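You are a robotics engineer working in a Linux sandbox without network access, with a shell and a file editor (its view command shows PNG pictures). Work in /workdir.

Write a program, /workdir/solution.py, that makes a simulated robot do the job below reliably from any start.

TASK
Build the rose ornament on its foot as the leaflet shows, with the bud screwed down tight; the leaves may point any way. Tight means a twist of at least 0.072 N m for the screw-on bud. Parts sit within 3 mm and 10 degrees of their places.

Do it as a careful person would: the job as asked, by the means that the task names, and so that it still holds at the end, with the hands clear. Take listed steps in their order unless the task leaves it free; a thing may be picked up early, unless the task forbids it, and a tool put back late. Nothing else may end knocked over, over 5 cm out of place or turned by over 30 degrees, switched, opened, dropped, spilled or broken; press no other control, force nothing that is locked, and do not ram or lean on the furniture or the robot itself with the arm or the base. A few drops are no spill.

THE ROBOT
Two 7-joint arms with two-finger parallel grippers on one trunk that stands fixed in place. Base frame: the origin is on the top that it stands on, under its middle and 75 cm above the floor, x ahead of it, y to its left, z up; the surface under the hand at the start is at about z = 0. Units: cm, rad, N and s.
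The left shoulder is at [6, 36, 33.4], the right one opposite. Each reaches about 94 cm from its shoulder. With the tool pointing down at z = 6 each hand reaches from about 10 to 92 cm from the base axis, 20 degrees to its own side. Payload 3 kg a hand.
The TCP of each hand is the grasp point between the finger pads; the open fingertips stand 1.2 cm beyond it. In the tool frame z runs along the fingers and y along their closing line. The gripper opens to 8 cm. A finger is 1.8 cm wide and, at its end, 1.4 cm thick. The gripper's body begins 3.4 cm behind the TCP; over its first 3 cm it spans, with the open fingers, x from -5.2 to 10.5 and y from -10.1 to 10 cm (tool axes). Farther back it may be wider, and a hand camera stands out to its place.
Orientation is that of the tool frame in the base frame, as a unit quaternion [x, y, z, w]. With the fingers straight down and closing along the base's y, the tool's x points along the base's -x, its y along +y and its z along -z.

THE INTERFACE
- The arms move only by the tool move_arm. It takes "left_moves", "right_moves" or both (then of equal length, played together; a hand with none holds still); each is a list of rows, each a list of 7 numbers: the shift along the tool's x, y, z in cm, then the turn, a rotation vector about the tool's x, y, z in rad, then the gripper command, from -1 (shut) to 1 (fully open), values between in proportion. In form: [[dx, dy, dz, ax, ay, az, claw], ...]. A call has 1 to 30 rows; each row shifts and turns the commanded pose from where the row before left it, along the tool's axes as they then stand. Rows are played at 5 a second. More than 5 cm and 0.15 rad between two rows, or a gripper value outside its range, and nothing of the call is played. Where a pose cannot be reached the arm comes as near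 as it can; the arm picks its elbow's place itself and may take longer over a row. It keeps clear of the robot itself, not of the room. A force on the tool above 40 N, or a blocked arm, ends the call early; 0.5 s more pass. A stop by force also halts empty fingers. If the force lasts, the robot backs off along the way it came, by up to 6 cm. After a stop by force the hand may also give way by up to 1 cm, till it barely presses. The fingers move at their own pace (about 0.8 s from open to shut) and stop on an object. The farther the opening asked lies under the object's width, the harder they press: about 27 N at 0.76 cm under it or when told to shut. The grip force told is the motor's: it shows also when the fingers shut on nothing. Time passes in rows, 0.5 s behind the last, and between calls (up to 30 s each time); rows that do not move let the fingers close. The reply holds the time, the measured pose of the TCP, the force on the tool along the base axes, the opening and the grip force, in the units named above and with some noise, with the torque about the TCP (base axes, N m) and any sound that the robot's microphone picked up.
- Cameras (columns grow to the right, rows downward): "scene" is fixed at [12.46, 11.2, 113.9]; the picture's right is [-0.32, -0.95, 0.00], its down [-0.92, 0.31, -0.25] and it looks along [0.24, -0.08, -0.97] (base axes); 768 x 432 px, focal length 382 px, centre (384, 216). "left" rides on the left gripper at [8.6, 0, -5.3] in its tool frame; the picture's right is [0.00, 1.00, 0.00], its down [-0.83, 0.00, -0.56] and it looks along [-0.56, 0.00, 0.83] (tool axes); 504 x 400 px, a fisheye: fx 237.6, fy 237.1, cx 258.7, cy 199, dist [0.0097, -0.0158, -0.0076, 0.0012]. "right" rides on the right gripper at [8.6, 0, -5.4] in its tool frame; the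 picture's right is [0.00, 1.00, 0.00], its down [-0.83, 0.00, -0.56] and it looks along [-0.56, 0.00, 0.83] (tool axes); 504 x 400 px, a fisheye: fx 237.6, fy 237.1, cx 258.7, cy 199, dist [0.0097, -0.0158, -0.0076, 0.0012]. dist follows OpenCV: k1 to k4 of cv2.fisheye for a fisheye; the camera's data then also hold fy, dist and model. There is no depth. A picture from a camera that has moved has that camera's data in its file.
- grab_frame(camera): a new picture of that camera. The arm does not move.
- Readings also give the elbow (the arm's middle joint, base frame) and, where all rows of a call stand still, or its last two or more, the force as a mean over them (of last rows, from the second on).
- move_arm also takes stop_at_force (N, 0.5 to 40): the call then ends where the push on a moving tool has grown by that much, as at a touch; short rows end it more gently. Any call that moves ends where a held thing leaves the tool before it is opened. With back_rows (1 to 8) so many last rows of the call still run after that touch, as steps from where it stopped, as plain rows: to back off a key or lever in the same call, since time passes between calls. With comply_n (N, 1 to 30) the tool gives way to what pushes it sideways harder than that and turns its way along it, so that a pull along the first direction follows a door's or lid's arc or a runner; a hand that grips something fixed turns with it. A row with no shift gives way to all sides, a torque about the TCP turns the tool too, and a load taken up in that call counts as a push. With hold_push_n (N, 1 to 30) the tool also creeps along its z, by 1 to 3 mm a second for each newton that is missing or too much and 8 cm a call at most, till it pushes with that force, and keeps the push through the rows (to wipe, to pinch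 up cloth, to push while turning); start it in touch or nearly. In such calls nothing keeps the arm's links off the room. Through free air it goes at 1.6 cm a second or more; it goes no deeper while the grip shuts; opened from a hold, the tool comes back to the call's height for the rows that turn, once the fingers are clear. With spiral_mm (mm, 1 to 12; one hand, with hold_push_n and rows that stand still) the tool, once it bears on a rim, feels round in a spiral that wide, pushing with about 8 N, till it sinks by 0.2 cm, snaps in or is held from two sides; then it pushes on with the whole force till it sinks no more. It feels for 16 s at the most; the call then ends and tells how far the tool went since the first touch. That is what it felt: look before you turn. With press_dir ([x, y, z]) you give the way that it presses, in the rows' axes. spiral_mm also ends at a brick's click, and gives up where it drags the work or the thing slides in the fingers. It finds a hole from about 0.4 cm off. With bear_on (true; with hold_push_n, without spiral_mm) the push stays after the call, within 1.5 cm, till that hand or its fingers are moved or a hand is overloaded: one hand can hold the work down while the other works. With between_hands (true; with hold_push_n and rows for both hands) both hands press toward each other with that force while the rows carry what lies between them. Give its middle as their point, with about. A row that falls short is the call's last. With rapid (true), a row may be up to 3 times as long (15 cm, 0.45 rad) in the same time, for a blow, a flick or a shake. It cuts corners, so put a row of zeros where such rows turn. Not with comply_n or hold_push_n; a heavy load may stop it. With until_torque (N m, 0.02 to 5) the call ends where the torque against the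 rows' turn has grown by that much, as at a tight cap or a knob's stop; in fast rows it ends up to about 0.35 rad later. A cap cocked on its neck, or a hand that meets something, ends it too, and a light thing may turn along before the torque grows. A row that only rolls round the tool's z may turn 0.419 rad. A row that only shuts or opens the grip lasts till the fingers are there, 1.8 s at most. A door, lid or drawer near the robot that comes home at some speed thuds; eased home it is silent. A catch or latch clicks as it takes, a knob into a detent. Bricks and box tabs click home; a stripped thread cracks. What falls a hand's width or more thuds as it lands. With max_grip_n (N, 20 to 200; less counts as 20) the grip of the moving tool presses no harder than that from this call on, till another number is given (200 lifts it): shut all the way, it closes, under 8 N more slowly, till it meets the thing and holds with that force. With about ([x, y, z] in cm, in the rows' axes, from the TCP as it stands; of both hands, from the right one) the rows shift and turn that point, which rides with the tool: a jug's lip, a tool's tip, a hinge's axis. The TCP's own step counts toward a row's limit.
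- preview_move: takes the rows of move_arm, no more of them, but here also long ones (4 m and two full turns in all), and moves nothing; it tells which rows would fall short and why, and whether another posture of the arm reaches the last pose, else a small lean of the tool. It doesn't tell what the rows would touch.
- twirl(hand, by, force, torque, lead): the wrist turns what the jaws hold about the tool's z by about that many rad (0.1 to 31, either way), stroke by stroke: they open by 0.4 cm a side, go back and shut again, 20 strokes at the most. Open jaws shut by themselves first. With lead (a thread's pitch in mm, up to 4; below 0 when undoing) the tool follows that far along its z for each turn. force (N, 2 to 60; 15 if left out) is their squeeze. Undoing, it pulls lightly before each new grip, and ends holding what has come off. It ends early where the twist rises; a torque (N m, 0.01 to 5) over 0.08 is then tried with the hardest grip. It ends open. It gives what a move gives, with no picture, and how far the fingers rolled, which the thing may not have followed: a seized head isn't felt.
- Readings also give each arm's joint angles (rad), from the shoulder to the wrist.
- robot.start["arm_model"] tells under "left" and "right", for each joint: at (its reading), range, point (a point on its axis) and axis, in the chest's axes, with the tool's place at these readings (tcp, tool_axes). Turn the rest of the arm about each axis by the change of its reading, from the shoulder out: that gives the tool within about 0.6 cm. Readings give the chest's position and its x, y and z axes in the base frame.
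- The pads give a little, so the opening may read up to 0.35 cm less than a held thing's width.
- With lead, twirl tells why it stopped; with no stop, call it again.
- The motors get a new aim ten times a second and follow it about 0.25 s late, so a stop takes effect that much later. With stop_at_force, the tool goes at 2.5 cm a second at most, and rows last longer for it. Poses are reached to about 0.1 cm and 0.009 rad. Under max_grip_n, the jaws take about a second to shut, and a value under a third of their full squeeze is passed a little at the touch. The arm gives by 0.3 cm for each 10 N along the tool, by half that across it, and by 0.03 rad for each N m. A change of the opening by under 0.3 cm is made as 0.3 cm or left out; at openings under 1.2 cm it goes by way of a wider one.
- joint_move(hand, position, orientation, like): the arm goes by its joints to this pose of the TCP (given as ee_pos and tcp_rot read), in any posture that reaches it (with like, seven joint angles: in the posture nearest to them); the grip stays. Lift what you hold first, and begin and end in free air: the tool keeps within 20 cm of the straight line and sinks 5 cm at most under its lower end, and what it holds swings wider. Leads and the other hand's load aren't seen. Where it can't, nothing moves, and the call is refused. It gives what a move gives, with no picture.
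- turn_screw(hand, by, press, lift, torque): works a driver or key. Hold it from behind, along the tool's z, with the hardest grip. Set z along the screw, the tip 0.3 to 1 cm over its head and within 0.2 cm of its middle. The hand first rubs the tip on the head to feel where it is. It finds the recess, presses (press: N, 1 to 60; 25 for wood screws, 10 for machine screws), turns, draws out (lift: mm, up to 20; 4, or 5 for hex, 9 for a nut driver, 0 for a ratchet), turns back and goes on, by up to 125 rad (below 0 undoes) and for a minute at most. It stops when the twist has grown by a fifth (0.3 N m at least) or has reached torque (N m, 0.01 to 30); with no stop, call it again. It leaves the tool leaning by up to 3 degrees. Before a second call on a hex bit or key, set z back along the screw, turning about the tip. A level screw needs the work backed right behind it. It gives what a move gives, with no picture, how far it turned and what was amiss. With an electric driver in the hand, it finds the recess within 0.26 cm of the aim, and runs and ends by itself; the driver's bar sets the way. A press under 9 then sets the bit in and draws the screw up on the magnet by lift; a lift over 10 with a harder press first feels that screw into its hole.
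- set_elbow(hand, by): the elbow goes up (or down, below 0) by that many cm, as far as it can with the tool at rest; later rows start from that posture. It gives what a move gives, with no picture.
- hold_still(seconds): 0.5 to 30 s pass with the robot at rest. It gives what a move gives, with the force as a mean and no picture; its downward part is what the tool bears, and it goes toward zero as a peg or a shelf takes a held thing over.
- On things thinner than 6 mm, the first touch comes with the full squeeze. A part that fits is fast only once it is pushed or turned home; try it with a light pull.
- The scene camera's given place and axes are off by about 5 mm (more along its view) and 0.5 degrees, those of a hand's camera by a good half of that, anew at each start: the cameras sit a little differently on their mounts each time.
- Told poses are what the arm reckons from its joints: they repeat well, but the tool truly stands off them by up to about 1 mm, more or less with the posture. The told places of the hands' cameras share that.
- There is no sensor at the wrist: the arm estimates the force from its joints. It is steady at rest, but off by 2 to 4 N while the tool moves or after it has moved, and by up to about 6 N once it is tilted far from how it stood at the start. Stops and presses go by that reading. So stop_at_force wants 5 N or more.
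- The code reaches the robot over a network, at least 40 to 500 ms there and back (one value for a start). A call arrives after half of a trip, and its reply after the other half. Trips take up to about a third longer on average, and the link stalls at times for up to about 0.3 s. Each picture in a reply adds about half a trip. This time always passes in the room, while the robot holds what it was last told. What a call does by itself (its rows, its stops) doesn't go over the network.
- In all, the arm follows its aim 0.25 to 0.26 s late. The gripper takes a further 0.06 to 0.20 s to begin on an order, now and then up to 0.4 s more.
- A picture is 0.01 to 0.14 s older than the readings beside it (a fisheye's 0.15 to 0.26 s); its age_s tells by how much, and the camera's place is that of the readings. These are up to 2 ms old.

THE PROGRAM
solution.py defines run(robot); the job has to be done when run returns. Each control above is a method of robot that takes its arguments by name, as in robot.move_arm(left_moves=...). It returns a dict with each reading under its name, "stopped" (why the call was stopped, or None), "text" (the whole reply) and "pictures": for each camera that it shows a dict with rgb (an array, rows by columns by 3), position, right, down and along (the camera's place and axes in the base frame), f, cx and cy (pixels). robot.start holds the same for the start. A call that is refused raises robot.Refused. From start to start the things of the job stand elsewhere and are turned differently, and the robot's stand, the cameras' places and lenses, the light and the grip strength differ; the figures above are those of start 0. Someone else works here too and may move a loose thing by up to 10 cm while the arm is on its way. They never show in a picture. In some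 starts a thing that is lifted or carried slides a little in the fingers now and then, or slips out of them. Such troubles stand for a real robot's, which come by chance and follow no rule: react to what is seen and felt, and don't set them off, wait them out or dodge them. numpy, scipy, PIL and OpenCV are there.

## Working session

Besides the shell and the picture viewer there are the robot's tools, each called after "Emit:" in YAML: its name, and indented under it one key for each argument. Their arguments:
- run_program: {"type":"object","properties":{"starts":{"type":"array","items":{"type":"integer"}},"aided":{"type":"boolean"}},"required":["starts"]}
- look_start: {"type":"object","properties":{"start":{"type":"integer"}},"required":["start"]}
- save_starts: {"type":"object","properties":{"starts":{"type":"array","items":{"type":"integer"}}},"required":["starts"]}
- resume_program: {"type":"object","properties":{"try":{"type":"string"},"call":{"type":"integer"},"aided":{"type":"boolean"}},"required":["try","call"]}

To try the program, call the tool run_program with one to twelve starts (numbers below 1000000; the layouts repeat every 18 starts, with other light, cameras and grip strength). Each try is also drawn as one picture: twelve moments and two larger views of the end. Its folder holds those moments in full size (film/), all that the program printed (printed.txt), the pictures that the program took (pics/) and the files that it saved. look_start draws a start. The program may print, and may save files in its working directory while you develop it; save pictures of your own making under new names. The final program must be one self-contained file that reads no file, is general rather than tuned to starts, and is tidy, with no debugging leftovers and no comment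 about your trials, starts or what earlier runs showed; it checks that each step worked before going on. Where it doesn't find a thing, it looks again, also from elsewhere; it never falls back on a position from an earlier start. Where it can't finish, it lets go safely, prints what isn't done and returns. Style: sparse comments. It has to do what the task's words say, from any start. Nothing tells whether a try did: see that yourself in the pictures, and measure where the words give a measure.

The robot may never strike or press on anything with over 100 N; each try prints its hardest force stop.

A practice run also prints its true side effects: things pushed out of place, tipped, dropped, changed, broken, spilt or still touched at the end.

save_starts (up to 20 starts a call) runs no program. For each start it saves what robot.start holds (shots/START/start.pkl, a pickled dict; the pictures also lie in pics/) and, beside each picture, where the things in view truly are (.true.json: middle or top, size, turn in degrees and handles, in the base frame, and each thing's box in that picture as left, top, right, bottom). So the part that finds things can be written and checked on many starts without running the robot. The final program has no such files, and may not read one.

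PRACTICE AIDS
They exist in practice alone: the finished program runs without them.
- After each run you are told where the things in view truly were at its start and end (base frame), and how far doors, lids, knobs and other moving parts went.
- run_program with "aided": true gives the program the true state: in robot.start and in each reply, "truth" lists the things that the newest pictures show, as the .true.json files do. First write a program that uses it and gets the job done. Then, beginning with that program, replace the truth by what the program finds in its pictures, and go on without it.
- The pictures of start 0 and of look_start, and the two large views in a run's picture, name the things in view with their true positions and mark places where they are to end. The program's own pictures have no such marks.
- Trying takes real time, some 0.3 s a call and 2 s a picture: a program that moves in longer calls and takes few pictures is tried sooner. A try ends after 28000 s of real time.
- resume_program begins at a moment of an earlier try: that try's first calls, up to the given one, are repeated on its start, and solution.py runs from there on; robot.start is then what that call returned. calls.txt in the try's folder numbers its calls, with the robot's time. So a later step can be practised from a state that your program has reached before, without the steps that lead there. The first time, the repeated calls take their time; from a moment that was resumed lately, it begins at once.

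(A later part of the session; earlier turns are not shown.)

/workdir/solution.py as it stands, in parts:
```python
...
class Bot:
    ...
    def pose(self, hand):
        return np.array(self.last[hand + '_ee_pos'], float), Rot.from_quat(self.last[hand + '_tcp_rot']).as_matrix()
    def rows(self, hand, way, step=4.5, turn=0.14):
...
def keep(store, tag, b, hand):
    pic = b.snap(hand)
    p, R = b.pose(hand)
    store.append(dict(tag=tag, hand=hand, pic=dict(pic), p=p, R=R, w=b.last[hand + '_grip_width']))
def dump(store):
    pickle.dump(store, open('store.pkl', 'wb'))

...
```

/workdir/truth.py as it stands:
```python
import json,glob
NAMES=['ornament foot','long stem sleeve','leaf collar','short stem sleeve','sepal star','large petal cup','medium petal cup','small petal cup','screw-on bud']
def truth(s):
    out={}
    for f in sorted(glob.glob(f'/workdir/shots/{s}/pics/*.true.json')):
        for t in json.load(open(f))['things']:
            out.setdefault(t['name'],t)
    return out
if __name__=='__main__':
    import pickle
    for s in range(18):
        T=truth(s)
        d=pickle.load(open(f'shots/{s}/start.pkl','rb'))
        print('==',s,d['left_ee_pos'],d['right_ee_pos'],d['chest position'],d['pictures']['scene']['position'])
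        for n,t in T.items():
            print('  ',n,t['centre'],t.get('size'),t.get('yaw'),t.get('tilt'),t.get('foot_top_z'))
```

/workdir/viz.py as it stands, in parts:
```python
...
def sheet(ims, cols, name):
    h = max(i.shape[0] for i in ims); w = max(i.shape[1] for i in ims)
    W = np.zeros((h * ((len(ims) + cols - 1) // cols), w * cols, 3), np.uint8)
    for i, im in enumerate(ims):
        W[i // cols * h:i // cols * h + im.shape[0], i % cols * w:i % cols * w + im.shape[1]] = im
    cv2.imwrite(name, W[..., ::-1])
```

View /workdir/m0.png

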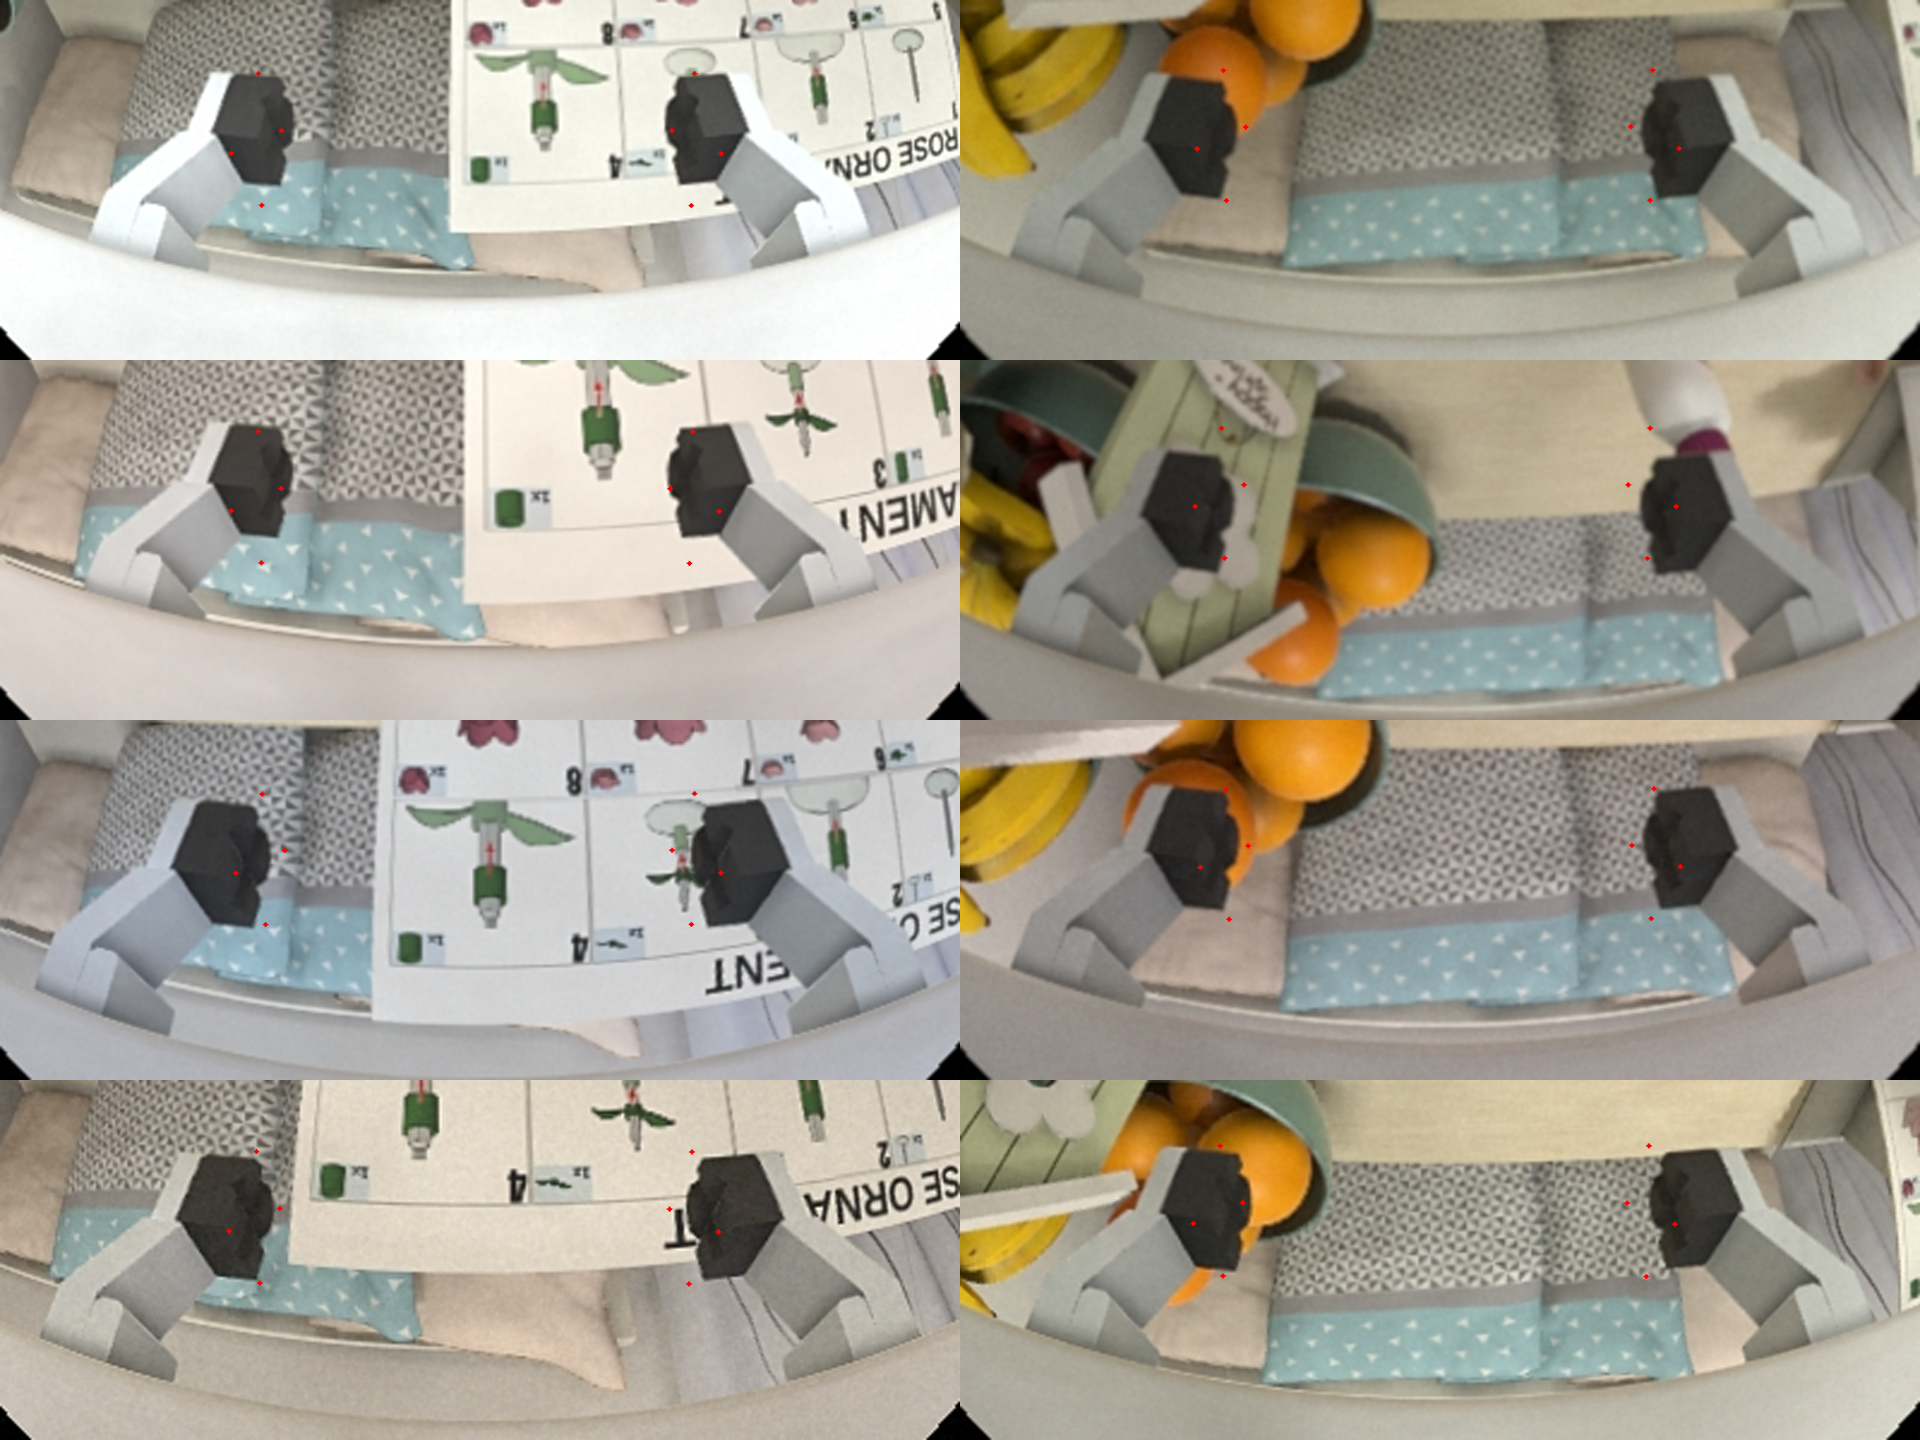

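```bash
cd /workdir; python3 -c "
from viz import *
S=pickle.load(open('runs/003_start0/store.pkl','rb'))
for s in S[::2]:
    p=s['pic'];R=s['R']
    print(s['hand'],np.round(R.T@(p['position']-s['p']),2),np.round(R.T@p['along'],4),np.round(R.T@p['right'],4))
import pickle
for s in (0,5,11):
    d=pickle.load(open(f'shots/{s}/start.pkl','rb'))
    for h in ('left','right'):
        m=d['arm_model'][h]; print(h,m['point'][0],m['axis'][0],m['range'])
"; cat runs/003_start0/pics/002_left.json
```

```text
left [ 8.58  0.02 -5.31] [-0.5627  0.      0.8267] [-1.3e-03  1.0e+00 -9.0e-04]
left [ 8.68 -0.03 -5.29] [-0.5627 -0.0022  0.8267] [-0.0015  1.      0.0016]
left [ 8.61  0.07 -5.33] [-0.5621 -0.0015  0.8271] [-2.8e-03  1.0e+00 -1.0e-04]
left [ 8.58  0.08 -5.28] [-5.636e-01 -3.000e-04  8.261e-01] [-0.002   1.     -0.0011]
left [ 8.64 -0.01 -5.32] [-5.625e-01 -8.000e-04  8.267e-01] [-5.e-04  1.e+00  7.e-04]
left [ 8.62 -0.04 -5.27] [-5.640e-01 -1.000e-04  8.257e-01] [-1.3e-03  1.0e+00 -7.0e-04]
left [ 8.61  0.03 -5.3 ] [-0.5633 -0.0016  0.8262] [-1.6e-03  1.0e+00  7.0e-04]
left [ 8.6   0.04 -5.3 ] [-0.562  -0.0009  0.8271] [-5.e-04  1.e+00  8.e-04]
right [ 8.74  0.01 -5.44] [-5.638e-01 -7.000e-04  8.260e-01] [-1.5e-03  1.0e+00 -2.0e-04]
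right [ 8.67  0.04 -5.48] [-5.624e-01  1.000e-04  8.269e-01] [-0.0014  0.9999 -0.0011]
right [ 8.66  0.01 -5.5 ] [-0.5622 -0.0019  0.8271] [-0.0017  1.      0.0012]
right [ 8.66  0.03 -5.51] [-5.618e-01 -7.000e-04  8.273e-01] [-1.7e-03  1.0e+00 -4.0e-04]
right [ 8.67  0.02 -5.51] [-5.635e-01 -6.000e-04  8.261e-01] [-1.0000e-04  1.0001e+00  6.0000e-04]
left [6.0, 36.0, 0.0] [0.0, 0.0, -1.0] [[-2.86234, 2.86234], [-1.72788, 1.72788], [-2.86234, 2.86234], [0.10472, 3.03687], [-2.86234, 2.86234], [-0.57596, 3.12414], [-3.64774, 2.07694]]
right [6.0, -36.0, 0.0] [0.0, 0.0, 1.0] [[-2.86234, 2.86234], [-1.72788, 1.72788], [-2.86234, 2.86234], [0.10472, 3.03687], [-2.86234, 2.86234], [-0.57596, 3.12414], [-3.64774, 2.07694]]
left [6.0, 36.0, 0.0] [0.0, 0.0, -1.0] [[-2.86234, 2.86234], [-1.72788, 1.72788], [-2.86234, 2.86234], [0.10472, 3.03687], [-2.86234, 2.86234], [-0.57596, 3.12414], [-3.64774, 2.07694]]
right [6.0, -36.0, 0.0] [0.0, 0.0, 1.0] [[-2.86234, 2.86234], [-1.72788, 1.72788], [-2.86234, 2.86234], [0.10472, 3.03687], [-2.86234, 2.86234], [-0.57596, 3.12414], [-3.64774, 2.07694]]
left [6.0, 36.0, 0.0] [0.0, 0.0, -1.0] [[-2.86234, 2.86234], [-1.72788, 1.72788], [-2.86234, 2.86234], [0.10472, 3.03687], [-2.86234, 2.86234], [-0.57596, 3.12414], [-3.64774, 2.07694]]
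right [6.0, -36.0, 0.0] [0.0, 0.0, 1.0] [[-2.86234, 2.86234], [-1.72788, 1.72788], [-2.86234, 2.86234], [0.10472, 3.03687], [-2.86234, 2.86234], [-0.57596, 3.12414], [-3.64774, 2.07694]]cat: runs/003_start0/pics/002_left.json: No such file or directory
```

View /workdir/runs/003_start0/film.png

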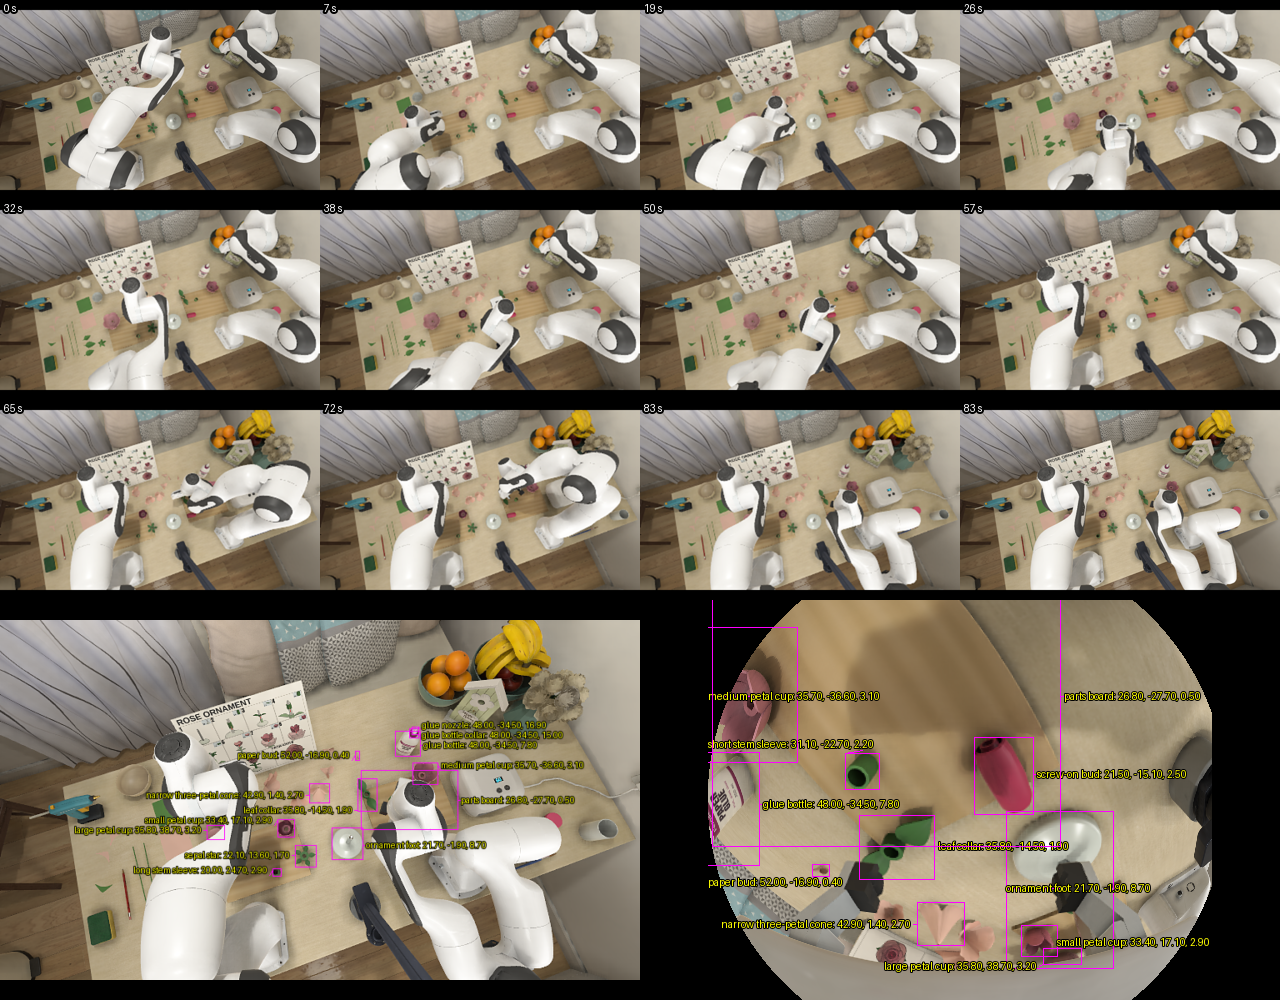

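```bash
mkdir -p /workdir/src; cd /workdir/src; cat > a_geo.py <<'E'
import math

import cv2
import numpy as np
from scipy import ndimage
from scipy.spatial import cKDTree
from scipy.spatial.transform import Rotation

X, Y, Z = np.eye(3)
DEG = math.pi / 180
FIFTH = 2 * math.pi / 5
HANDS = ("left", "right")


def other(hand):
    return HANDS[hand == "left"]


def unit(v):
    v = np.asarray(v, float)
    return v / (np.linalg.norm(v, axis=-1, keepdims=True) + 1e-12)


def rot(vector):
    return Rotation.from_rotvec(vector).as_matrix()


def rotvec(matrix):
    return Rotation.from_matrix(matrix).as_rotvec()


def pose(turn=None, at=(0, 0, 0)):
    T = np.eye(4)
    if turn is not None:
        T[:3, :3] = turn
    T[:3, 3] = at
    return T


def inv(T):
    return np.linalg.inv(T)


def apply(T, points):
    return np.asarray(points, float) @ np.swapaxes(T[..., :3, :3], -1, -2) + T[..., None, :3, 3]


def shifted(T, by):
    T = np.array(T)
    T[..., :3, 3] += by
    return T


def frame(z, y):
    """Axes with the given z, and y as near to the given one as can be."""
    z = unit(z)
    x = unit(np.cross(y, z))
    return np.column_stack([x, np.cross(z, x), z])


def heading(angle):
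    return np.array([math.cos(angle), math.sin(angle), 0.0])


def angle_between(a, b):
    return math.acos(float(np.clip(unit(a) @ unit(b), -1, 1)))


def wrap(angle, period=2 * math.pi):
    return (angle + period / 2) % period - period / 2


def gap(A, B):
    return np.linalg.norm(A[:3, 3] - B[:3, 3]), np.linalg.norm(rotvec(A[:3, :3].T @ B[:3, :3]))


def blend(A, B, share):
    turn = A[:3, :3] @ rot(share * rotvec(A[:3, :3].T @ B[:3, :3]))
    return pose(turn, A[:3, 3] + share * (B[:3, 3] - A[:3, 3]))
E
cat > b_kin.py <<'E'


class Arm:
    """Kinematics of one arm, and balls that enclose its links."""

    def __init__(self, start, hand):
        model = start["arm_model"][hand]
        chest, axes = np.array(start["chest position"]), np.array(start["chest axes"])
        self.at = np.array(model["at"])
        self.low, self.high = np.array(model["range"]).T
        self.point = np.array(model["point"]) @ axes + chest
        self.axis = unit(np.array(model["axis"]) @ axes)
        tool_axes = np.array(model["tool_axes"]) @ axes
        self.tool = pose(frame(tool_axes[2], tool_axes[1]), np.array(model["tcp"]) @ axes + chest)
        self.shoulder = self.point[0]
        self.side = np.sign(self.shoulder[1])
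        self.link, self.centre, self.radius = self._balls()

    def _balls(self):
        p, a = self.point, self.axis
        upper = unit(p[2] - p[0])
        fore = a[4] * np.sign(a[4] @ (p[4] - p[3]))
        tool = self.tool
        balls = [(0, p[0] - h * Z, r) for h, r in ((29, 8.0), (23, 7.0), (17, 6.5), (11, 6.5), (5, 6.5))]
        balls += [(0, p[0] - 27 * Z - 8 * X, 9.0)]
        balls += [(1, p[0] + s * a[1], 6.5) for s in (-7, 0, 7)]
        balls += [(2, p[0] + s * upper, 6.5) for s in (8, 16, 24)]
        balls += [(3, p[3] + s * a[3], 6.5) for s in (-5.5, 0, 5.5)]
        balls += [(4, p[4] - s * fore, 6.2) for s in (33, 27, 21)]
        balls += [(5, p[4] - s * fore - t * a[5], r) for s, t, r in ((15, 6, 4.5), (8, 8, 4.5), (0, 7, 5.5))]
        balls += [(6, p[4], 5.5)]
        balls += [(7, apply(tool, [[0, 0, -z]])[0], 5.2) for z in (25, 19, 13)]
        balls += [(7, apply(tool, [[0, y, -7]])[0], 4.0) for y in (-7, -2.5, 2.5, 7)]
        balls += [(7, apply(tool, [[8.6, 0, -6]])[0], 2.8), (7, apply(tool, [[4, 0, -8.5]])[0], 2.5)]
        balls += [(7, apply(tool, [[0, y, -1]])[0], 2.2) for y in (-4, 0, 4)]
        return (np.array(column) for column in zip(*balls))

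    def links(self, q):
        """The motion of every link from the posture in which the model was given."""
        q = np.atleast_2d(q)
        chain = [np.tile(np.eye(4), (len(q), 1, 1))]
        for j in range(7):
            step = chain[0].copy()
            K = np.cross(np.eye(3), self.axis[j])
            d = (q[:, j] - self.at[j])[:, None, None]
            step[:, :3, :3] += np.sin(d) * K + (1 - np.cos(d)) * (K @ K)
            step[:, :3, 3] = self.point[j] - step[:, :3, :3] @ self.point[j]
            chain.append(chain[-1] @ step)
        return np.stack(chain, 1)

    def tool_at(self, q):
        return self.links(q)[:, 7] @ self.tool

    def balls(self, q):
        M = self.links(q)[:, self.link]
        return np.einsum("nbij,bj->nbi", M[..., :3, :3], self.centre) + M[..., :3, 3]

    def slack(self, q):
        """Each posture's distance to the nearest end of a joint's range; the elbow needs less."""
        room = np.minimum(q - self.low, self.high - q)
        return (room * [1, 1, 1, 2.5, 1, 1, 1]).min(-1)

    def solve(self, goals, q, rounds=45, relax=True):
        """Postures that reach the goals, found from q. Returns them and which ones got there."""
        q = np.array(q, float)
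        for i in range(rounds):
            M = self.links(q)
            T = M[:, 7] @ self.tool
            axes = np.einsum("njab,jb->nja", M[:, :7, :3, :3], self.axis)
            points = np.einsum("njab,jb->nja", M[:, :7, :3, :3], self.point) + M[:, :7, :3, 3]
            turn = rotvec(goals[:, :3, :3] @ np.swapaxes(T[:, :3, :3], 1, 2))
            error = np.concatenate([(goals[:, :3, 3] - T[:, :3, 3]) / 30, turn], 1)
            J = np.swapaxes(np.concatenate([np.cross(axes, T[:, None, :3, 3] - points) / 30, axes], 2), 1, 2)
            pull = np.zeros_like(q)
            if relax and i < rounds - 8:
                pull = np.maximum(0, self.low + 0.5 - q) - np.maximum(0, q - self.high + 0.5)
                pull[:, 3] = 0
                pull[:, 2] -= 0.25 * q[:, 2]
            rest = error - np.einsum("nij,nj->ni", J, pull)
            gain = np.linalg.solve(J @ np.swapaxes(J, 1, 2) + 1e-3 * np.eye(6), rest[..., None])[..., 0]
            step = np.einsum("nij,ni->nj", J, gain) + pull
            step *= np.minimum(1, 0.4 / (np.abs(step).max(1, keepdims=True) + 1e-9))
            q = np.clip(q + step, self.low + 0.02, self.high - 0.02)
        return q, np.abs(error).max(1) < 2e-3

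    def postures(self, goals):
        """For each goal the easiest posture with the elbow up, and whether there is one."""
        goals = np.asarray(goals)
        wrist = goals[:, :3, 3] - 20 * goals[:, :3, 2] - self.shoulder
        seeds = np.tile([0, 0.1, 0, 2.1, 0, 0.9, 0], (len(goals), 3, 1)).astype(float)
        seeds[..., 0] = (np.arctan2(wrist[:, 1], wrist[:, 0]) * self.axis[0, 2])[:, None]
        seeds[..., 6] = self.low[6] + (self.high[6] - self.low[6]) * np.array([0.17, 0.5, 0.83])
        q, found = self.solve(np.repeat(goals, 3, 0), seeds.reshape(-1, 7))
        strain = np.where(found, self.strain(q), np.inf).reshape(-1, 3)
        best = strain.argmin(1)
        rows = np.arange(len(goals))
        return q.reshape(-1, 3, 7)[rows, best], np.isfinite(strain[rows, best])

    def strain(self, q):
        near_end = np.maximum(0, 0.5 - self.slack(q))
        return 8 * near_end ** 2 + 0.3 * q[:, 2] ** 2 + 0.15 * q[:, 4] ** 2 + np.maximum(0, 0.9 - q[:, 3]) ** 2
E
cd /workdir; cat src/a_geo.py src/b_kin.py > lib.py; cat > t_kin.py <<'E'
from lib import *
import pickle,time,re
d=pickle.load(open('shots/0/start.pkl','rb'))
arms={h:Arm(d,h) for h in HANDS}
T=arms['left'].tool_at([0.319, 0.075, -0.169, 2.485, -0.091, 0.314, 0.229])[0]; print(T[:3,3],'want 57.93 28.09 19.16',Rotation.from_matrix(T[:3,:3]).as_quat())
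T=arms['right'].tool_at([-0.103, -1.251, 1.641, 3.012, 1.599, 1.248, -1.019])[0]; print(T[:3,3],'want 21.62 -14.95 9.58')
xs=np.arange(14,50,4); ys=np.arange(-48,49,4)
G=np.array([pose(frame(-Z,Y),(x,y,3)) for x in xs for y in ys])
t=time.time(); q,ok=arms['left'].postures(G); print(time.time()-t,len(G))
s=np.where(ok,arms['left'].slack(q),0).reshape(len(xs),-1)
print('  ',' '.join('%3d'%y for y in ys))
for x,r in zip(xs,s): print(x,' '.join('%3d'%(100*v) for v in r))
from viz import sheet
ims=[]
for st in (2,4,5,7):
    d=pickle.load(open(f'shots/{st}/start.pkl','rb')); c=d['pictures']['scene']; im=c['rgb'].copy()
    for h in HANDS:
        a=Arm(d,h); B=a.balls(d[h+'_joint angles'])[0]
        for b,r in zip(B,a.radius):
            v=np.array([c['right'],c['down'],c['along']])@(b-c['position'])
            if v[2]>5: cv2.circle(im,(int(c['cx']+c['f']*v[0]/v[2]),int(c['cy']+c['f']*v[1]/v[2])),int(c['f']*r/v[2]),(255,0,0) if h=='left' else (0,0,255),1)
    ims.append(im)
sheet(ims,2,'m0.png')
E
python3 t_kin.py
```

```text
[57.9683045  28.1395697  19.13923269] want 57.93 28.09 19.16 [2.91965919e-03 9.90709109e-01 3.39176137e-04 1.35966252e-01]
[ 21.56511334 -14.92838272   9.52690098] want 21.62 -14.95 9.58
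0.1690521240234375 225
   -48 -44 -40 -36 -32 -28 -24 -20 -16 -12  -8  -4   0   4   8  12  16  20  24  28  32  36  40  44  48
14   0   0  61  61  62  63  64  64  66  67  68  70  65  36   9  39   0   0   0   0   0   0   0   0   0
18   0   0  59  67  68  69  70  71  73  75  77  73  67  45  18   0  12   0   0   0   0   0   0   0   0
22   0   0  55  72  73  75  76  78  80  82  82  76  69  57  31   7  38   0   0   0   0   0   0   0   0
26   0   0  49  69  79  80  82  84  87  90  85  79  72  66  47  24   0  34   0   0   0   0   0   0   0
30   0   0  38  64  78  86  88  91  93  95  88  82  76  70  65  43  24   7   0   0   0   0   0   0   0
34   0   0   0  57  73  84  94  96  99  98  92  86  80  75  70  65  47  31  18   9   0   0   0   9  18
38   0   0   0  48  67  79  89  98 105 102  96  90  85  80  75  70  66  56  45  36  31  29  31  36  45
42   0   0   0   0  59  73  84  93 101 107 100  95  90  85  80  76  72  69  67  65  60  58  60  65  67
46   0   0   0   0  47  66  78  87  95 102 106 100  95  90  86  82  79  76  73  72  71  70  71  72  73
```

View /workdir/m0.png

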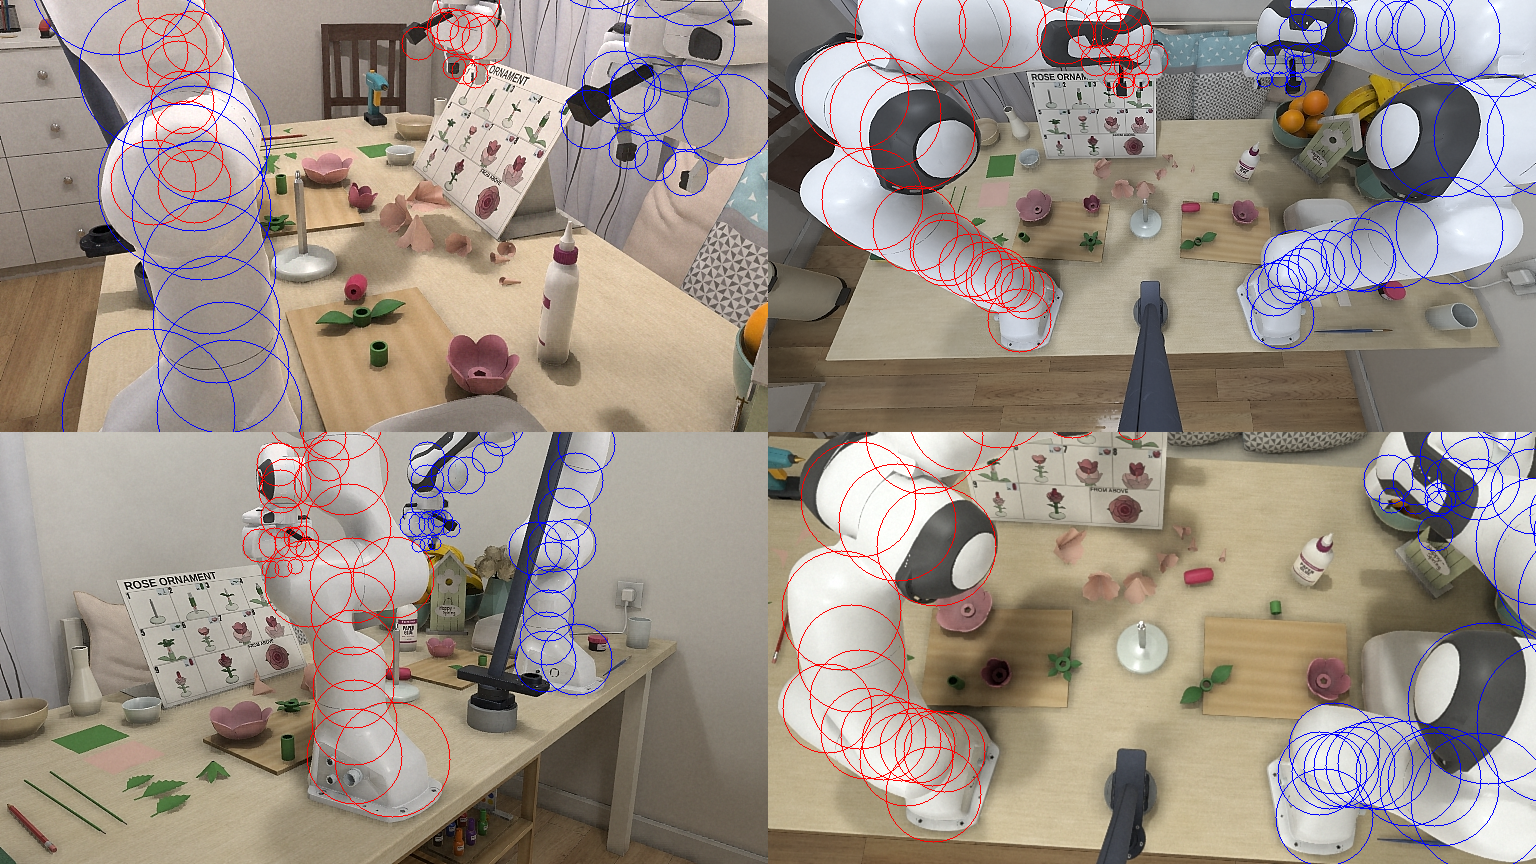

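```bash
cd /workdir/src; cat > c_cam.py <<'E'


class View:
    """One picture of a hand's fisheye, with the camera's pose corrected for its mount."""

    def __init__(self, picture, tool, opening, mount):
        self.rgb = np.asarray(picture["rgb"])
        axes = frame(picture["along"], picture["down"])
        self.told = pose(axes, picture["position"])
        self.T = self.told @ mount
        self.tool, self.opening = tool, opening
        self.focal = np.array([picture["f"], picture["fy"]])
        self.middle = np.array([picture["cx"], picture["cy"]])
        self.dist = np.array(picture["dist"])
        self.size = self.rgb.shape[1::-1]

    @property
    def eye(self):
        return self.T[:3, 3]

    def _spread(self, theta):
        k, t = self.dist, theta * theta
        return 1 + t * (k[0] + t * (k[1] + t * (k[2] + t * k[3])))

    def project(self, points):
        c = (np.asarray(points, float) - self.eye) @ self.T[:3, :3]
        r = np.hypot(c[..., 0], c[..., 1]) + 1e-9
        theta = np.arctan2(r, c[..., 2])
        scale = theta * self._spread(np.minimum(theta, 1.3)) / r
        return self.middle + self.focal * c[..., :2] * scale[..., None]

    def rays(self, pixels):
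        d = (np.asarray(pixels, float) - self.middle) / self.focal
        r = np.linalg.norm(d, axis=-1) + 1e-9
        theta = r
        for _ in range(5):
            theta = r / self._spread(theta)
        local = np.concatenate([d * (np.sin(theta) / r)[..., None], np.cos(theta)[..., None]], -1)
        return local @ self.T[:3, :3].T

    def on_level(self, pixels, z):
        rays = self.rays(pixels)
        return self.eye + rays * ((z - self.eye[2]) / np.minimum(rays[..., 2], -1e-3))[..., None]
E
cat > d_rig.py <<'E'


class Trouble(Exception):
    """A step did not go as planned."""


class Rig:
    """The robot's two arms: readings, plain moves, and planned travel among what has been seen."""

    def __init__(self, robot):
        self.robot = robot
        self.reading = robot.start
        self.arms = {hand: Arm(robot.start, hand) for hand in HANDS}
        self.claw = dict.fromkeys(HANDS, 1.0)
        self.mount = {hand: np.eye(4) for hand in HANDS}
        self.load = dict.fromkeys(HANDS)
        self.camera = {}
        for hand in HANDS:
            self.camera[hand] = inv(self.tool(hand)) @ self._view(hand, robot.start).told
        self.obstacles = cKDTree([[0, 0, -50]])

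    def tool(self, hand):
        return pose(Rotation.from_quat(self.reading[hand + "_tcp_rot"]).as_matrix(), self.reading[hand + "_ee_pos"])

    def joints(self, hand):
        return np.array(self.reading[hand + "_joint angles"])

    def opening(self, hand):
        return self.reading[hand + "_grip_width"]

    def _view(self, hand, reply):
        return View(reply["pictures"][hand], self.tool(hand), self.opening(hand), self.mount[hand])

    def look(self, hand):
        self.reading = self.robot.hold_still(seconds=0.5)
        self.reading = self.robot.grab_frame(camera=hand)
        return self._view(hand, self.reading)

    def play(self, hand, rows, **options):
        rows = [[float(v) for v in row] for row in rows]
        for i in range(0, len(rows), 30):
            self.reading = self.robot.move_arm(**{hand + "_moves": rows[i:i + 30]}, **options)
            if self.reading["stopped"]:
                return False
        return True

    def rows(self, hand, way, step):
        here, rows = self.tool(hand), []
        for goal in way:
            far, turn = gap(here, goal)
            n = max(1, math.ceil(far / step), math.ceil(turn / min(0.14, 0.05 * step + 0.02)))
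            poses = [blend(here, goal, i / n) for i in range(n + 1)]
            for a, b in zip(poses, poses[1:]):
                d = inv(a) @ b
                rows.append([*d[:3, 3], *rotvec(d[:3, :3]), self.claw[hand]])
            here = goal
        return rows

    def line(self, hand, *way, step=3.0, **options):
        """Straight through the given poses. True if the last one was reached."""
        done = self.play(hand, self.rows(hand, way, step), **options)
        far, turn = gap(self.tool(hand), way[-1])
        return done and far < 0.5 and turn < 0.05

    def jaws(self, hand, opening, **options):
        self.claw[hand] = float(np.clip(opening / 4 - 1, -1, 1))
        self.play(hand, [[0] * 6 + [self.claw[hand]]], **options)
        return self.opening(hand)

    def clearance(self, hand, q, near_work=False, others=None):
        """The least gap of each posture to the robot itself, the table and what stands on it."""
        arm, twin = self.arms[hand], self.arms[other(hand)]
        balls, radius, link = arm.balls(q), arm.radius, arm.link
        if self.load[hand] is not None and not near_work:
            centre, size = self.load[hand]
            balls = np.concatenate([balls, apply(arm.tool_at(q), [centre])], 1)
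            radius, link = np.append(radius, size), np.append(link, 7)

        def between(a, ra, b, rb):
            return (np.linalg.norm(a[:, :, None] - b[:, None], axis=-1) - ra[:, None] - rb).min((1, 2))

        far, near, moving = link >= 6, link <= 2, link >= 2
        gaps = [between(balls[:, far], radius[far], balls[:, near], radius[near])]
        if others is None:
            others = self.joints(other(hand))
        gaps.append(between(balls[:, moving], radius[moving], twin.balls(others), twin.radius) - 1)
        gaps.append(between(balls[:, moving], radius[moving], MAST[None], np.full(len(MAST), 5.0)))
        outer = (link >= 3) & ((radius > 4.2) | (not near_work))
        gaps.append((balls[:, outer, 2] - radius[outer]).min(1) - 1)
        gaps.append((self.obstacles.query(balls[:, outer], distance_upper_bound=15)[0] - radius[outer]).min(1))
        return np.min(gaps, 0)

    def _free(self, hand, a, b, least):
        n = 2 + int(np.abs(b - a).max() / 0.06)
        return self.clearance(hand, np.linspace(a, b, n)).min() >= least

    def follow(self, hand, q, way):
        """The postures that the arm passes when it goes from q straight through the poses."""
        arm, passed, good = self.arms[hand], [], np.ones(len(q), bool)
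        for goals in way:
            q, found = arm.solve(goals, q, rounds=7, relax=False)
            good &= found
            passed.append(q)
        return np.stack(passed, 1), good

    def route(self, hand, goal):
        arm, here = self.arms[hand], self.joints(hand)
        least = min(1.5, *(self.clearance(hand, [here, goal]) - 0.3))
        if self._free(hand, here, goal, least):
            return [goal]
        stops = []
        for q in (here, goal):
            T = arm.tool_at(q)[0]
            out = unit((T[:3, 3] - arm.shoulder) * [1, 1, 0])
            tries = np.array([shifted(T, max(4, z - T[2, 3]) * Z + r * out) for z in (20, 32, 42) for r in (0, 10)])
            raised, found = arm.solve(tries, np.tile(q, (len(tries), 1)), rounds=20, relax=False)
            stops.append([q] + [r for r in raised[found] if self._free(hand, q, r, least)])
        pairs = sorted(((a, b) for a in stops[0] for b in stops[1]),
                       key=lambda ab: np.abs(np.diff([here, *ab, goal], axis=0)).max(1).sum())
        for by_rest in (False, True):
            for a, b in pairs:
                way = [a, self.rest(hand, (a[6] + b[6]) / 2), b] if by_rest else [a, b]
                if all(self._free(hand, u, v, least) for u, v in zip(way, way[1:])):
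                    return [q for q in way if q is not here and q is not goal] + [goal]
        return None

    def rest(self, hand, roll=None):
        return np.array([-0.1, -0.75, 0, 2.2, 0, 1.45, self.joints(hand)[6] if roll is None else roll])

    def travel(self, hand, goal):
        """By the joints to a posture, on a way that is clear."""
        way = self.route(hand, goal)
        if way is None:
            raise Trouble("no clear way for the %s arm" % hand)
        for stop in way:
            here = self.joints(hand)
            n = math.ceil((np.abs(stop - here) * [1, 1, 1, 1, 0.7, 0.7, 0.3]).max() / 0.7 + 1e-6)
            for q in np.linspace(here, stop, n + 1)[1:]:
                T = self.arms[hand].tool_at(q)[0]
                try:
                    self.reading = self.robot.joint_move(
                        hand=hand, position=T[:3, 3].tolist(),
                        orientation=Rotation.from_matrix(T[:3, :3]).as_quat().tolist(), like=q.tolist())
                except self.robot.Refused as refusal:
                    raise Trouble("the %s arm can't go there: %s" % (hand, refusal))
                if self.reading["stopped"]:
                    raise Trouble("the %s arm was stopped: %s" % (hand, self.reading["stopped"]))

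    def aim(self, hand, target, eye, roll=0.0):
        """The tool's pose with which its camera, at eye, has the target in the middle of the picture."""
        z = unit(np.subtract(target, eye))
        y = heading(roll) if abs(z[2]) > 0.999 else rot(roll * z) @ (z * [1, 1, 0] + Z)
        return pose(frame(z, y), eye) @ inv(self.camera[hand])


MAST = np.array([[-2 - 0.2 * z, 0, z] for z in range(4, 110, 5)])
E
cd /workdir; cat > x_data.py <<'E'

import pickle, sys, time
TRUTH = %s
def run(robot):
    sys.stdout = open('log.txt', 'w', buffering=1)
    rig = Rig(robot)
    S = []
    key = min(TRUTH, key=lambda s: np.linalg.norm(np.array(TRUTH[s]['ee']) - robot.start['left_ee_pos']) if False else 0)
    seen = {t['name']: t for t in robot.start['truth']} if isinstance(robot.start['truth'], list) else None
    key = min(TRUTH, key=lambda s: sum(np.linalg.norm(np.array(TRUTH[s][n]) - seen[n]['centre']) for n in TRUTH[s] if n in seen))
    parts = dict(TRUTH[key])
    print('layout', key)
    def snap(hand, tag):
        v = rig.look(hand)
        r = rig.reading
        S.append(dict(tag=tag, hand=hand, pic=dict(r['pictures'][hand]), tool=v.tool, opening=v.opening, q=rig.joints(hand), truth=r.get('truth')))
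        for t in r.get('truth', []):
            if t['name'] in NAMES:
                parts[t['name']] = t['centre']
    def column(x, y, r, h):
        return [[x + a, y + b, z] for a in np.arange(-r, r + .1) for b in np.arange(-r, r + .1) for z in np.arange(0, h + .1) if a * a + b * b <= r * r]
    def world():
        pts = column(48, -34.5, 3, 18) + column(25, -57, 12, 10) + column(51, -61, 9, 28) + column(65, -57, 12, 22) + column(*parts['ornament foot'][:2], 1, 18)
        pts += [[57 + z * 0.73, y, z] for y in range(-3, 40) for z in range(27)]
        for n, c in parts.items():
            pts += column(c[0], c[1], 4, 5)
        rig.obstacles = cKDTree(pts)
    world()
    def park(hand):
        rig.travel(hand, rig.rest(hand))
    park('right')
    for hand in HANDS:
        s = rig.arms[hand].side
        for eye, tgt in (([40, 8 * s, 40], [36, 16 * s, 0]), ([28, 14 * s, 42], [32, 24 * s, 0]), ([42, 40 * s, 40], [36, 32 * s, 0])):
            z = unit(np.subtract(tgt, eye))
            T = pose(frame(z, X), eye) @ inv(rig.camera[hand])
            q, ok = rig.arms[hand].postures([T])
            print('survey', hand, ok, np.round(q, 2), rig.clearance(hand, q))
            rig.travel(hand, q[0])
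            print('  got', rig.joints(hand), rig.reading['clock'])
            snap(hand, 'survey')
        park(hand)
    if key %% 3 == 0:
        T = pose(frame(unit([0.8, 0, -0.6]), X), [38, 18, 33]) @ inv(rig.camera['left'])
        rig.travel('left', rig.arms['left'].postures([T])[0][0])
        snap('left', 'leaflet')
    rng = np.random.default_rng(key)
    last = 'left'
    for name in sorted(parts, key=lambda n: -parts[n][1]):
        tgt = np.array(parts[name], float)
        hand = 'left' if tgt[1] > -3 else 'right'
        if hand != last:
            park(last)
        last = hand
        foot = name == 'ornament foot'
        if foot:
            tgt[2] = 14
        eyes = [tgt + (13 if foot else 17) * (math.cos(e) * heading(a) + math.sin(e) * Z) for e in ((35 * DEG, 50 * DEG) if foot else (50 * DEG, 70 * DEG)) for a in np.arange(0, 360, 20) * DEG]
        G = np.array([rig.aim(hand, tgt, e) for e in eyes])
        q, ok = rig.arms[hand].postures(G)
        ok &= (rig.clearance(hand, q) > 1) & (rig.arms[hand].slack(q) > 0.1)
        dirs = unit(np.array(eyes) - tgt)
        print(name, hand, 'views', ok.sum())
        used = []
        for k in range(3 if foot else 2):
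            cost = rig.arms[hand].strain(q) + 0.3 * np.abs(q - rig.joints(hand)).max(1) + 0.3 * rng.random(len(q))
            for u in used:
                cost += 6 * np.maximum(0, 0.8 - np.arccos(np.clip(dirs @ dirs[u], -1, 1)))
            for i in np.argsort(np.where(ok, cost, 1e9))[:min(3, ok.sum())]:
                try:
                    rig.travel(hand, q[i])
                except Trouble as e:
                    print('  trouble', e)
                    ok[i] = False
                    continue
                print('  ', np.round(q[i], 2), np.abs(rig.joints(hand) - q[i]).max().round(2), np.round(gap(rig.tool(hand), G[i]), 3), rig.reading['clock'])
                snap(hand, name)
                used.append(i)
                break
    pickle.dump(S, open('store.pkl', 'wb'))
E
cat > build_data.py <<'E'
from truth import *
T={s:{n:t['centre'] for n,t in truth(s).items() if n in NAMES} for s in range(18)}
T[10]['sepal star']=[21,17,1.7];T[13]['sepal star']=[21,17,1.7]
src=''.join(open(f'src/{n}.py').read() for n in ('a_geo','b_kin','c_cam','d_rig'))
open('solution.py','w').write(src+f'\nNAMES={NAMES}\n'+open('x_data.py').read()%repr(T))
E
python3 build_data.py; python3 -c "
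import solution,pickle,numpy as np
class R: start=pickle.load(open('shots/0/start.pkl','rb'))
rig=solution.Rig(R)
for h in ('left','right'): print(rig.arms[h].tool_at(rig.rest(h))[0].round(2), rig.clearance(h,[rig.rest(h),rig.joints(h)]))
print(rig.camera['left'].round(3)); print(rig.aim('left',[30,0,0],[20,0,14.7]).round(2))
"
```

```text
[[-6.600e-01 -7.100e-01  2.400e-01  4.096e+01]
 [-7.300e-01  6.800e-01  2.000e-02  3.952e+01]
 [-1.800e-01 -1.600e-01 -9.700e-01  5.696e+01]
 [ 0.000e+00  0.000e+00  0.000e+00  1.000e+00]] [18.09003396 18.56388398]
[[-9.700e-01 -7.000e-02  2.400e-01  4.095e+01]
 [-8.000e-02  1.000e+00 -2.000e-02 -3.949e+01]
 [-2.400e-01 -4.000e-02 -9.700e-01  5.695e+01]
 [ 0.000e+00  0.000e+00  0.000e+00  1.000e+00]] [18.05092164 18.56388398]
[[-2.00e-03 -8.27e-01 -5.62e-01  8.60e+00]
 [ 1.00e+00 -1.00e-03 -1.00e-03  5.00e-02]
 [ 0.00e+00 -5.62e-01  8.27e-01 -5.32e+00]
 [ 0.00e+00  0.00e+00  0.00e+00  1.00e+00]]
[[-1.   -0.    0.   28.6 ]
 [-0.    1.    0.   -0.03]
 [-0.    0.   -1.    9.38]
 [ 0.    0.    0.    1.  ]]
```

Emit:
run_program:
  starts: [0]
  aided: true

```text
start 0: the program crashed; ended at 4 s after 4 calls; force stops 0; side effects: none; picture: runs/004_start0/film.png
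truly, at the start (base frame, cm): ornament foot middle [21.7, -1.9, 8.7], turned 71.0 degrees; long stem sleeve middle [20.0, 24.7, 2.9], turned -90.0 degrees; leaf collar middle [35.8, -14.5, 1.9], turned 8.0 degrees; short stem sleeve middle [31.1, -22.7, 2.2], turned -177.0 degrees; sepal star middle [22.1, 13.6, 1.7], turned -12.0 degrees; large petal cup middle [35.8, 38.7, 3.2], turned -127.0 degrees; medium petal cup middle [35.7, -36.6, 3.1], turned -112.0 degrees; small petal cup middle [33.4, 17.1, 2.9], turned -123.0 degrees; screw-on bud middle [21.5, -15.1, 2.5], turned 1.0 degrees; glue nozzle middle [48.0, -34.5, 16.9], turned to 120.0 degrees (shut 0.0, open 120.0); glue bottle collar middle [48.0, -34.5, 15.0], turned -128.0 degrees; bird house ornament middle [50.9, -60.7, 13.8], turned -144.0 degrees; glue bottle middle [48.0, -34.5, 7.8], turned -128.0 degrees; oval sign middle [50.0, -59.5, 9.1], turned -144.0 degrees; orange middle [64.7, -52.6, 10.6], turned -41.0 degrees; orange middle [67.4, -59.1, 16.4], turned -90.0 degrees
truly, at the end (base frame, cm): ornament foot middle [21.7, -1.9, 8.7], turned 71.0 degrees; long stem sleeve middle [20.0, 24.7, 2.9], turned -90.0 degrees; leaf collar middle [35.8, -14.5, 1.9], turned 8.0 degrees; short stem sleeve middle [31.1, -22.7, 2.2], turned -177.0 degrees; sepal star middle [22.1, 13.6, 1.7], turned -12.0 degrees; large petal cup middle [35.8, 38.7, 3.2], turned -127.0 degrees; medium petal cup middle [35.7, -36.6, 3.1], turned -112.0 degrees; small petal cup middle [33.4, 17.1, 2.9], turned -123.0 degrees; screw-on bud middle [21.5, -15.1, 2.5], turned 1.0 degrees; wide three-petal cone middle [43.2, 9.7, 1.8], its own corners [[39.7, 13.0, 1.6], [40.5, 5.7, 0.9], [42.3, 5.7, 3.0], [45.8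, 10.3, 0.3]], 49% lying open; narrow three-petal cone middle [42.9, 1.4, 2.7], its own corners [[40.3, 4.3, 0.2], [41.7, -2.4, 0.2], [45.4, -1.4, 0.2], [46.0, 4.1, 0.1]], 67% lying open; flattened three-petal cone middle [50.9, 18.6, 1.2], its own corners [[50.1, 20.8, 0.1], [47.4, 15.8, 0.0], [56.0, 14.2, 0.5], [50.5, 20.8, 0.3]], 62% lying open; wide two-petal cone middle [49.6, -3.6, 1.1], its own corners [[46.6, -2.8, 2.3], [48.6, -6.3, 0.1], [49.7, -7.0, 1.5], [51.4, -2.1, 0.4]], 47% lying open; leaflet middle [66.8, 18.0, 13.3], turned -90.0 degrees; narrow two-petal cone middle [57.2, -6.8, 0.7], its own corners [[54.7, -7.4, 1.5], [54.6, -7.5, 0.9], [57.1, -9.5, 1.1], [58.5, -5.5, 0.4]], 100% lying open; one-petal cone middle [54.1, -10.0, 0.6], its own corners [[52.4, -8.9, 1.3], [52.3, -11.1, 1.1], [55.7, -10.3, 0.2], [55.7, -9.9, 0.2]], 84% lying open
truly, parts that move: glue nozzle turns from 0 (shut) to 120 (open) degrees: 120 at the start, 120 to 120 on the way, 120 at the end
Traceback (most recent call last):
  File "solution.py", line 422, in run
    snap(hand, 'survey')
    ~~~~^^^^^^^^^^^^^^^^
  File "solution.py", line 395, in snap
    v = rig.look(hand)
  File "solution.py", line 260, in look
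    return self._view(hand, self.reading)
           ~~~~~~~~~~^^^^^^^^^^^^^^^^^^^^
  File "solution.py", line 255, in _view
    return View(reply["pictures"][hand], self.tool(hand), self.opening(hand), self.mount[hand])
                                         ~~~~~~~~~^^^^^^
  File "solution.py", line 246, in tool
    return pose(Rotation.from_quat(self.reading[hand + "_tcp_rot"]).as_matrix(), self.reading[hand + "_ee_pos"])
                                   ~~~~~~~~~~~~^^^^^^^^^^^^^^^^^^^
KeyError: 'left_tcp_rot'
```

```bash
cd /workdir; python3 - <<'E'
import re
p='src/d_rig.py'; s=open(p).read()
s=s.replace('''        self.reading = self.robot.grab_frame(camera=hand)
        return self._view(hand, self.reading)
''','''        return self._view(hand, self.robot.grab_frame(camera=hand))
''')
open(p,'w').write(s)
p='x_data.py'; s=open(p).read()
s=s.replace('''        v = rig.look(hand)
        r = rig.reading
''','''        rig.reading = robot.hold_still(seconds=0.5)
        r = robot.grab_frame(camera=hand)
        v = rig._view(hand, r)
''')
open(p,'w').write(s)
E
python3 build_data.py
```

```text
(no output)
```

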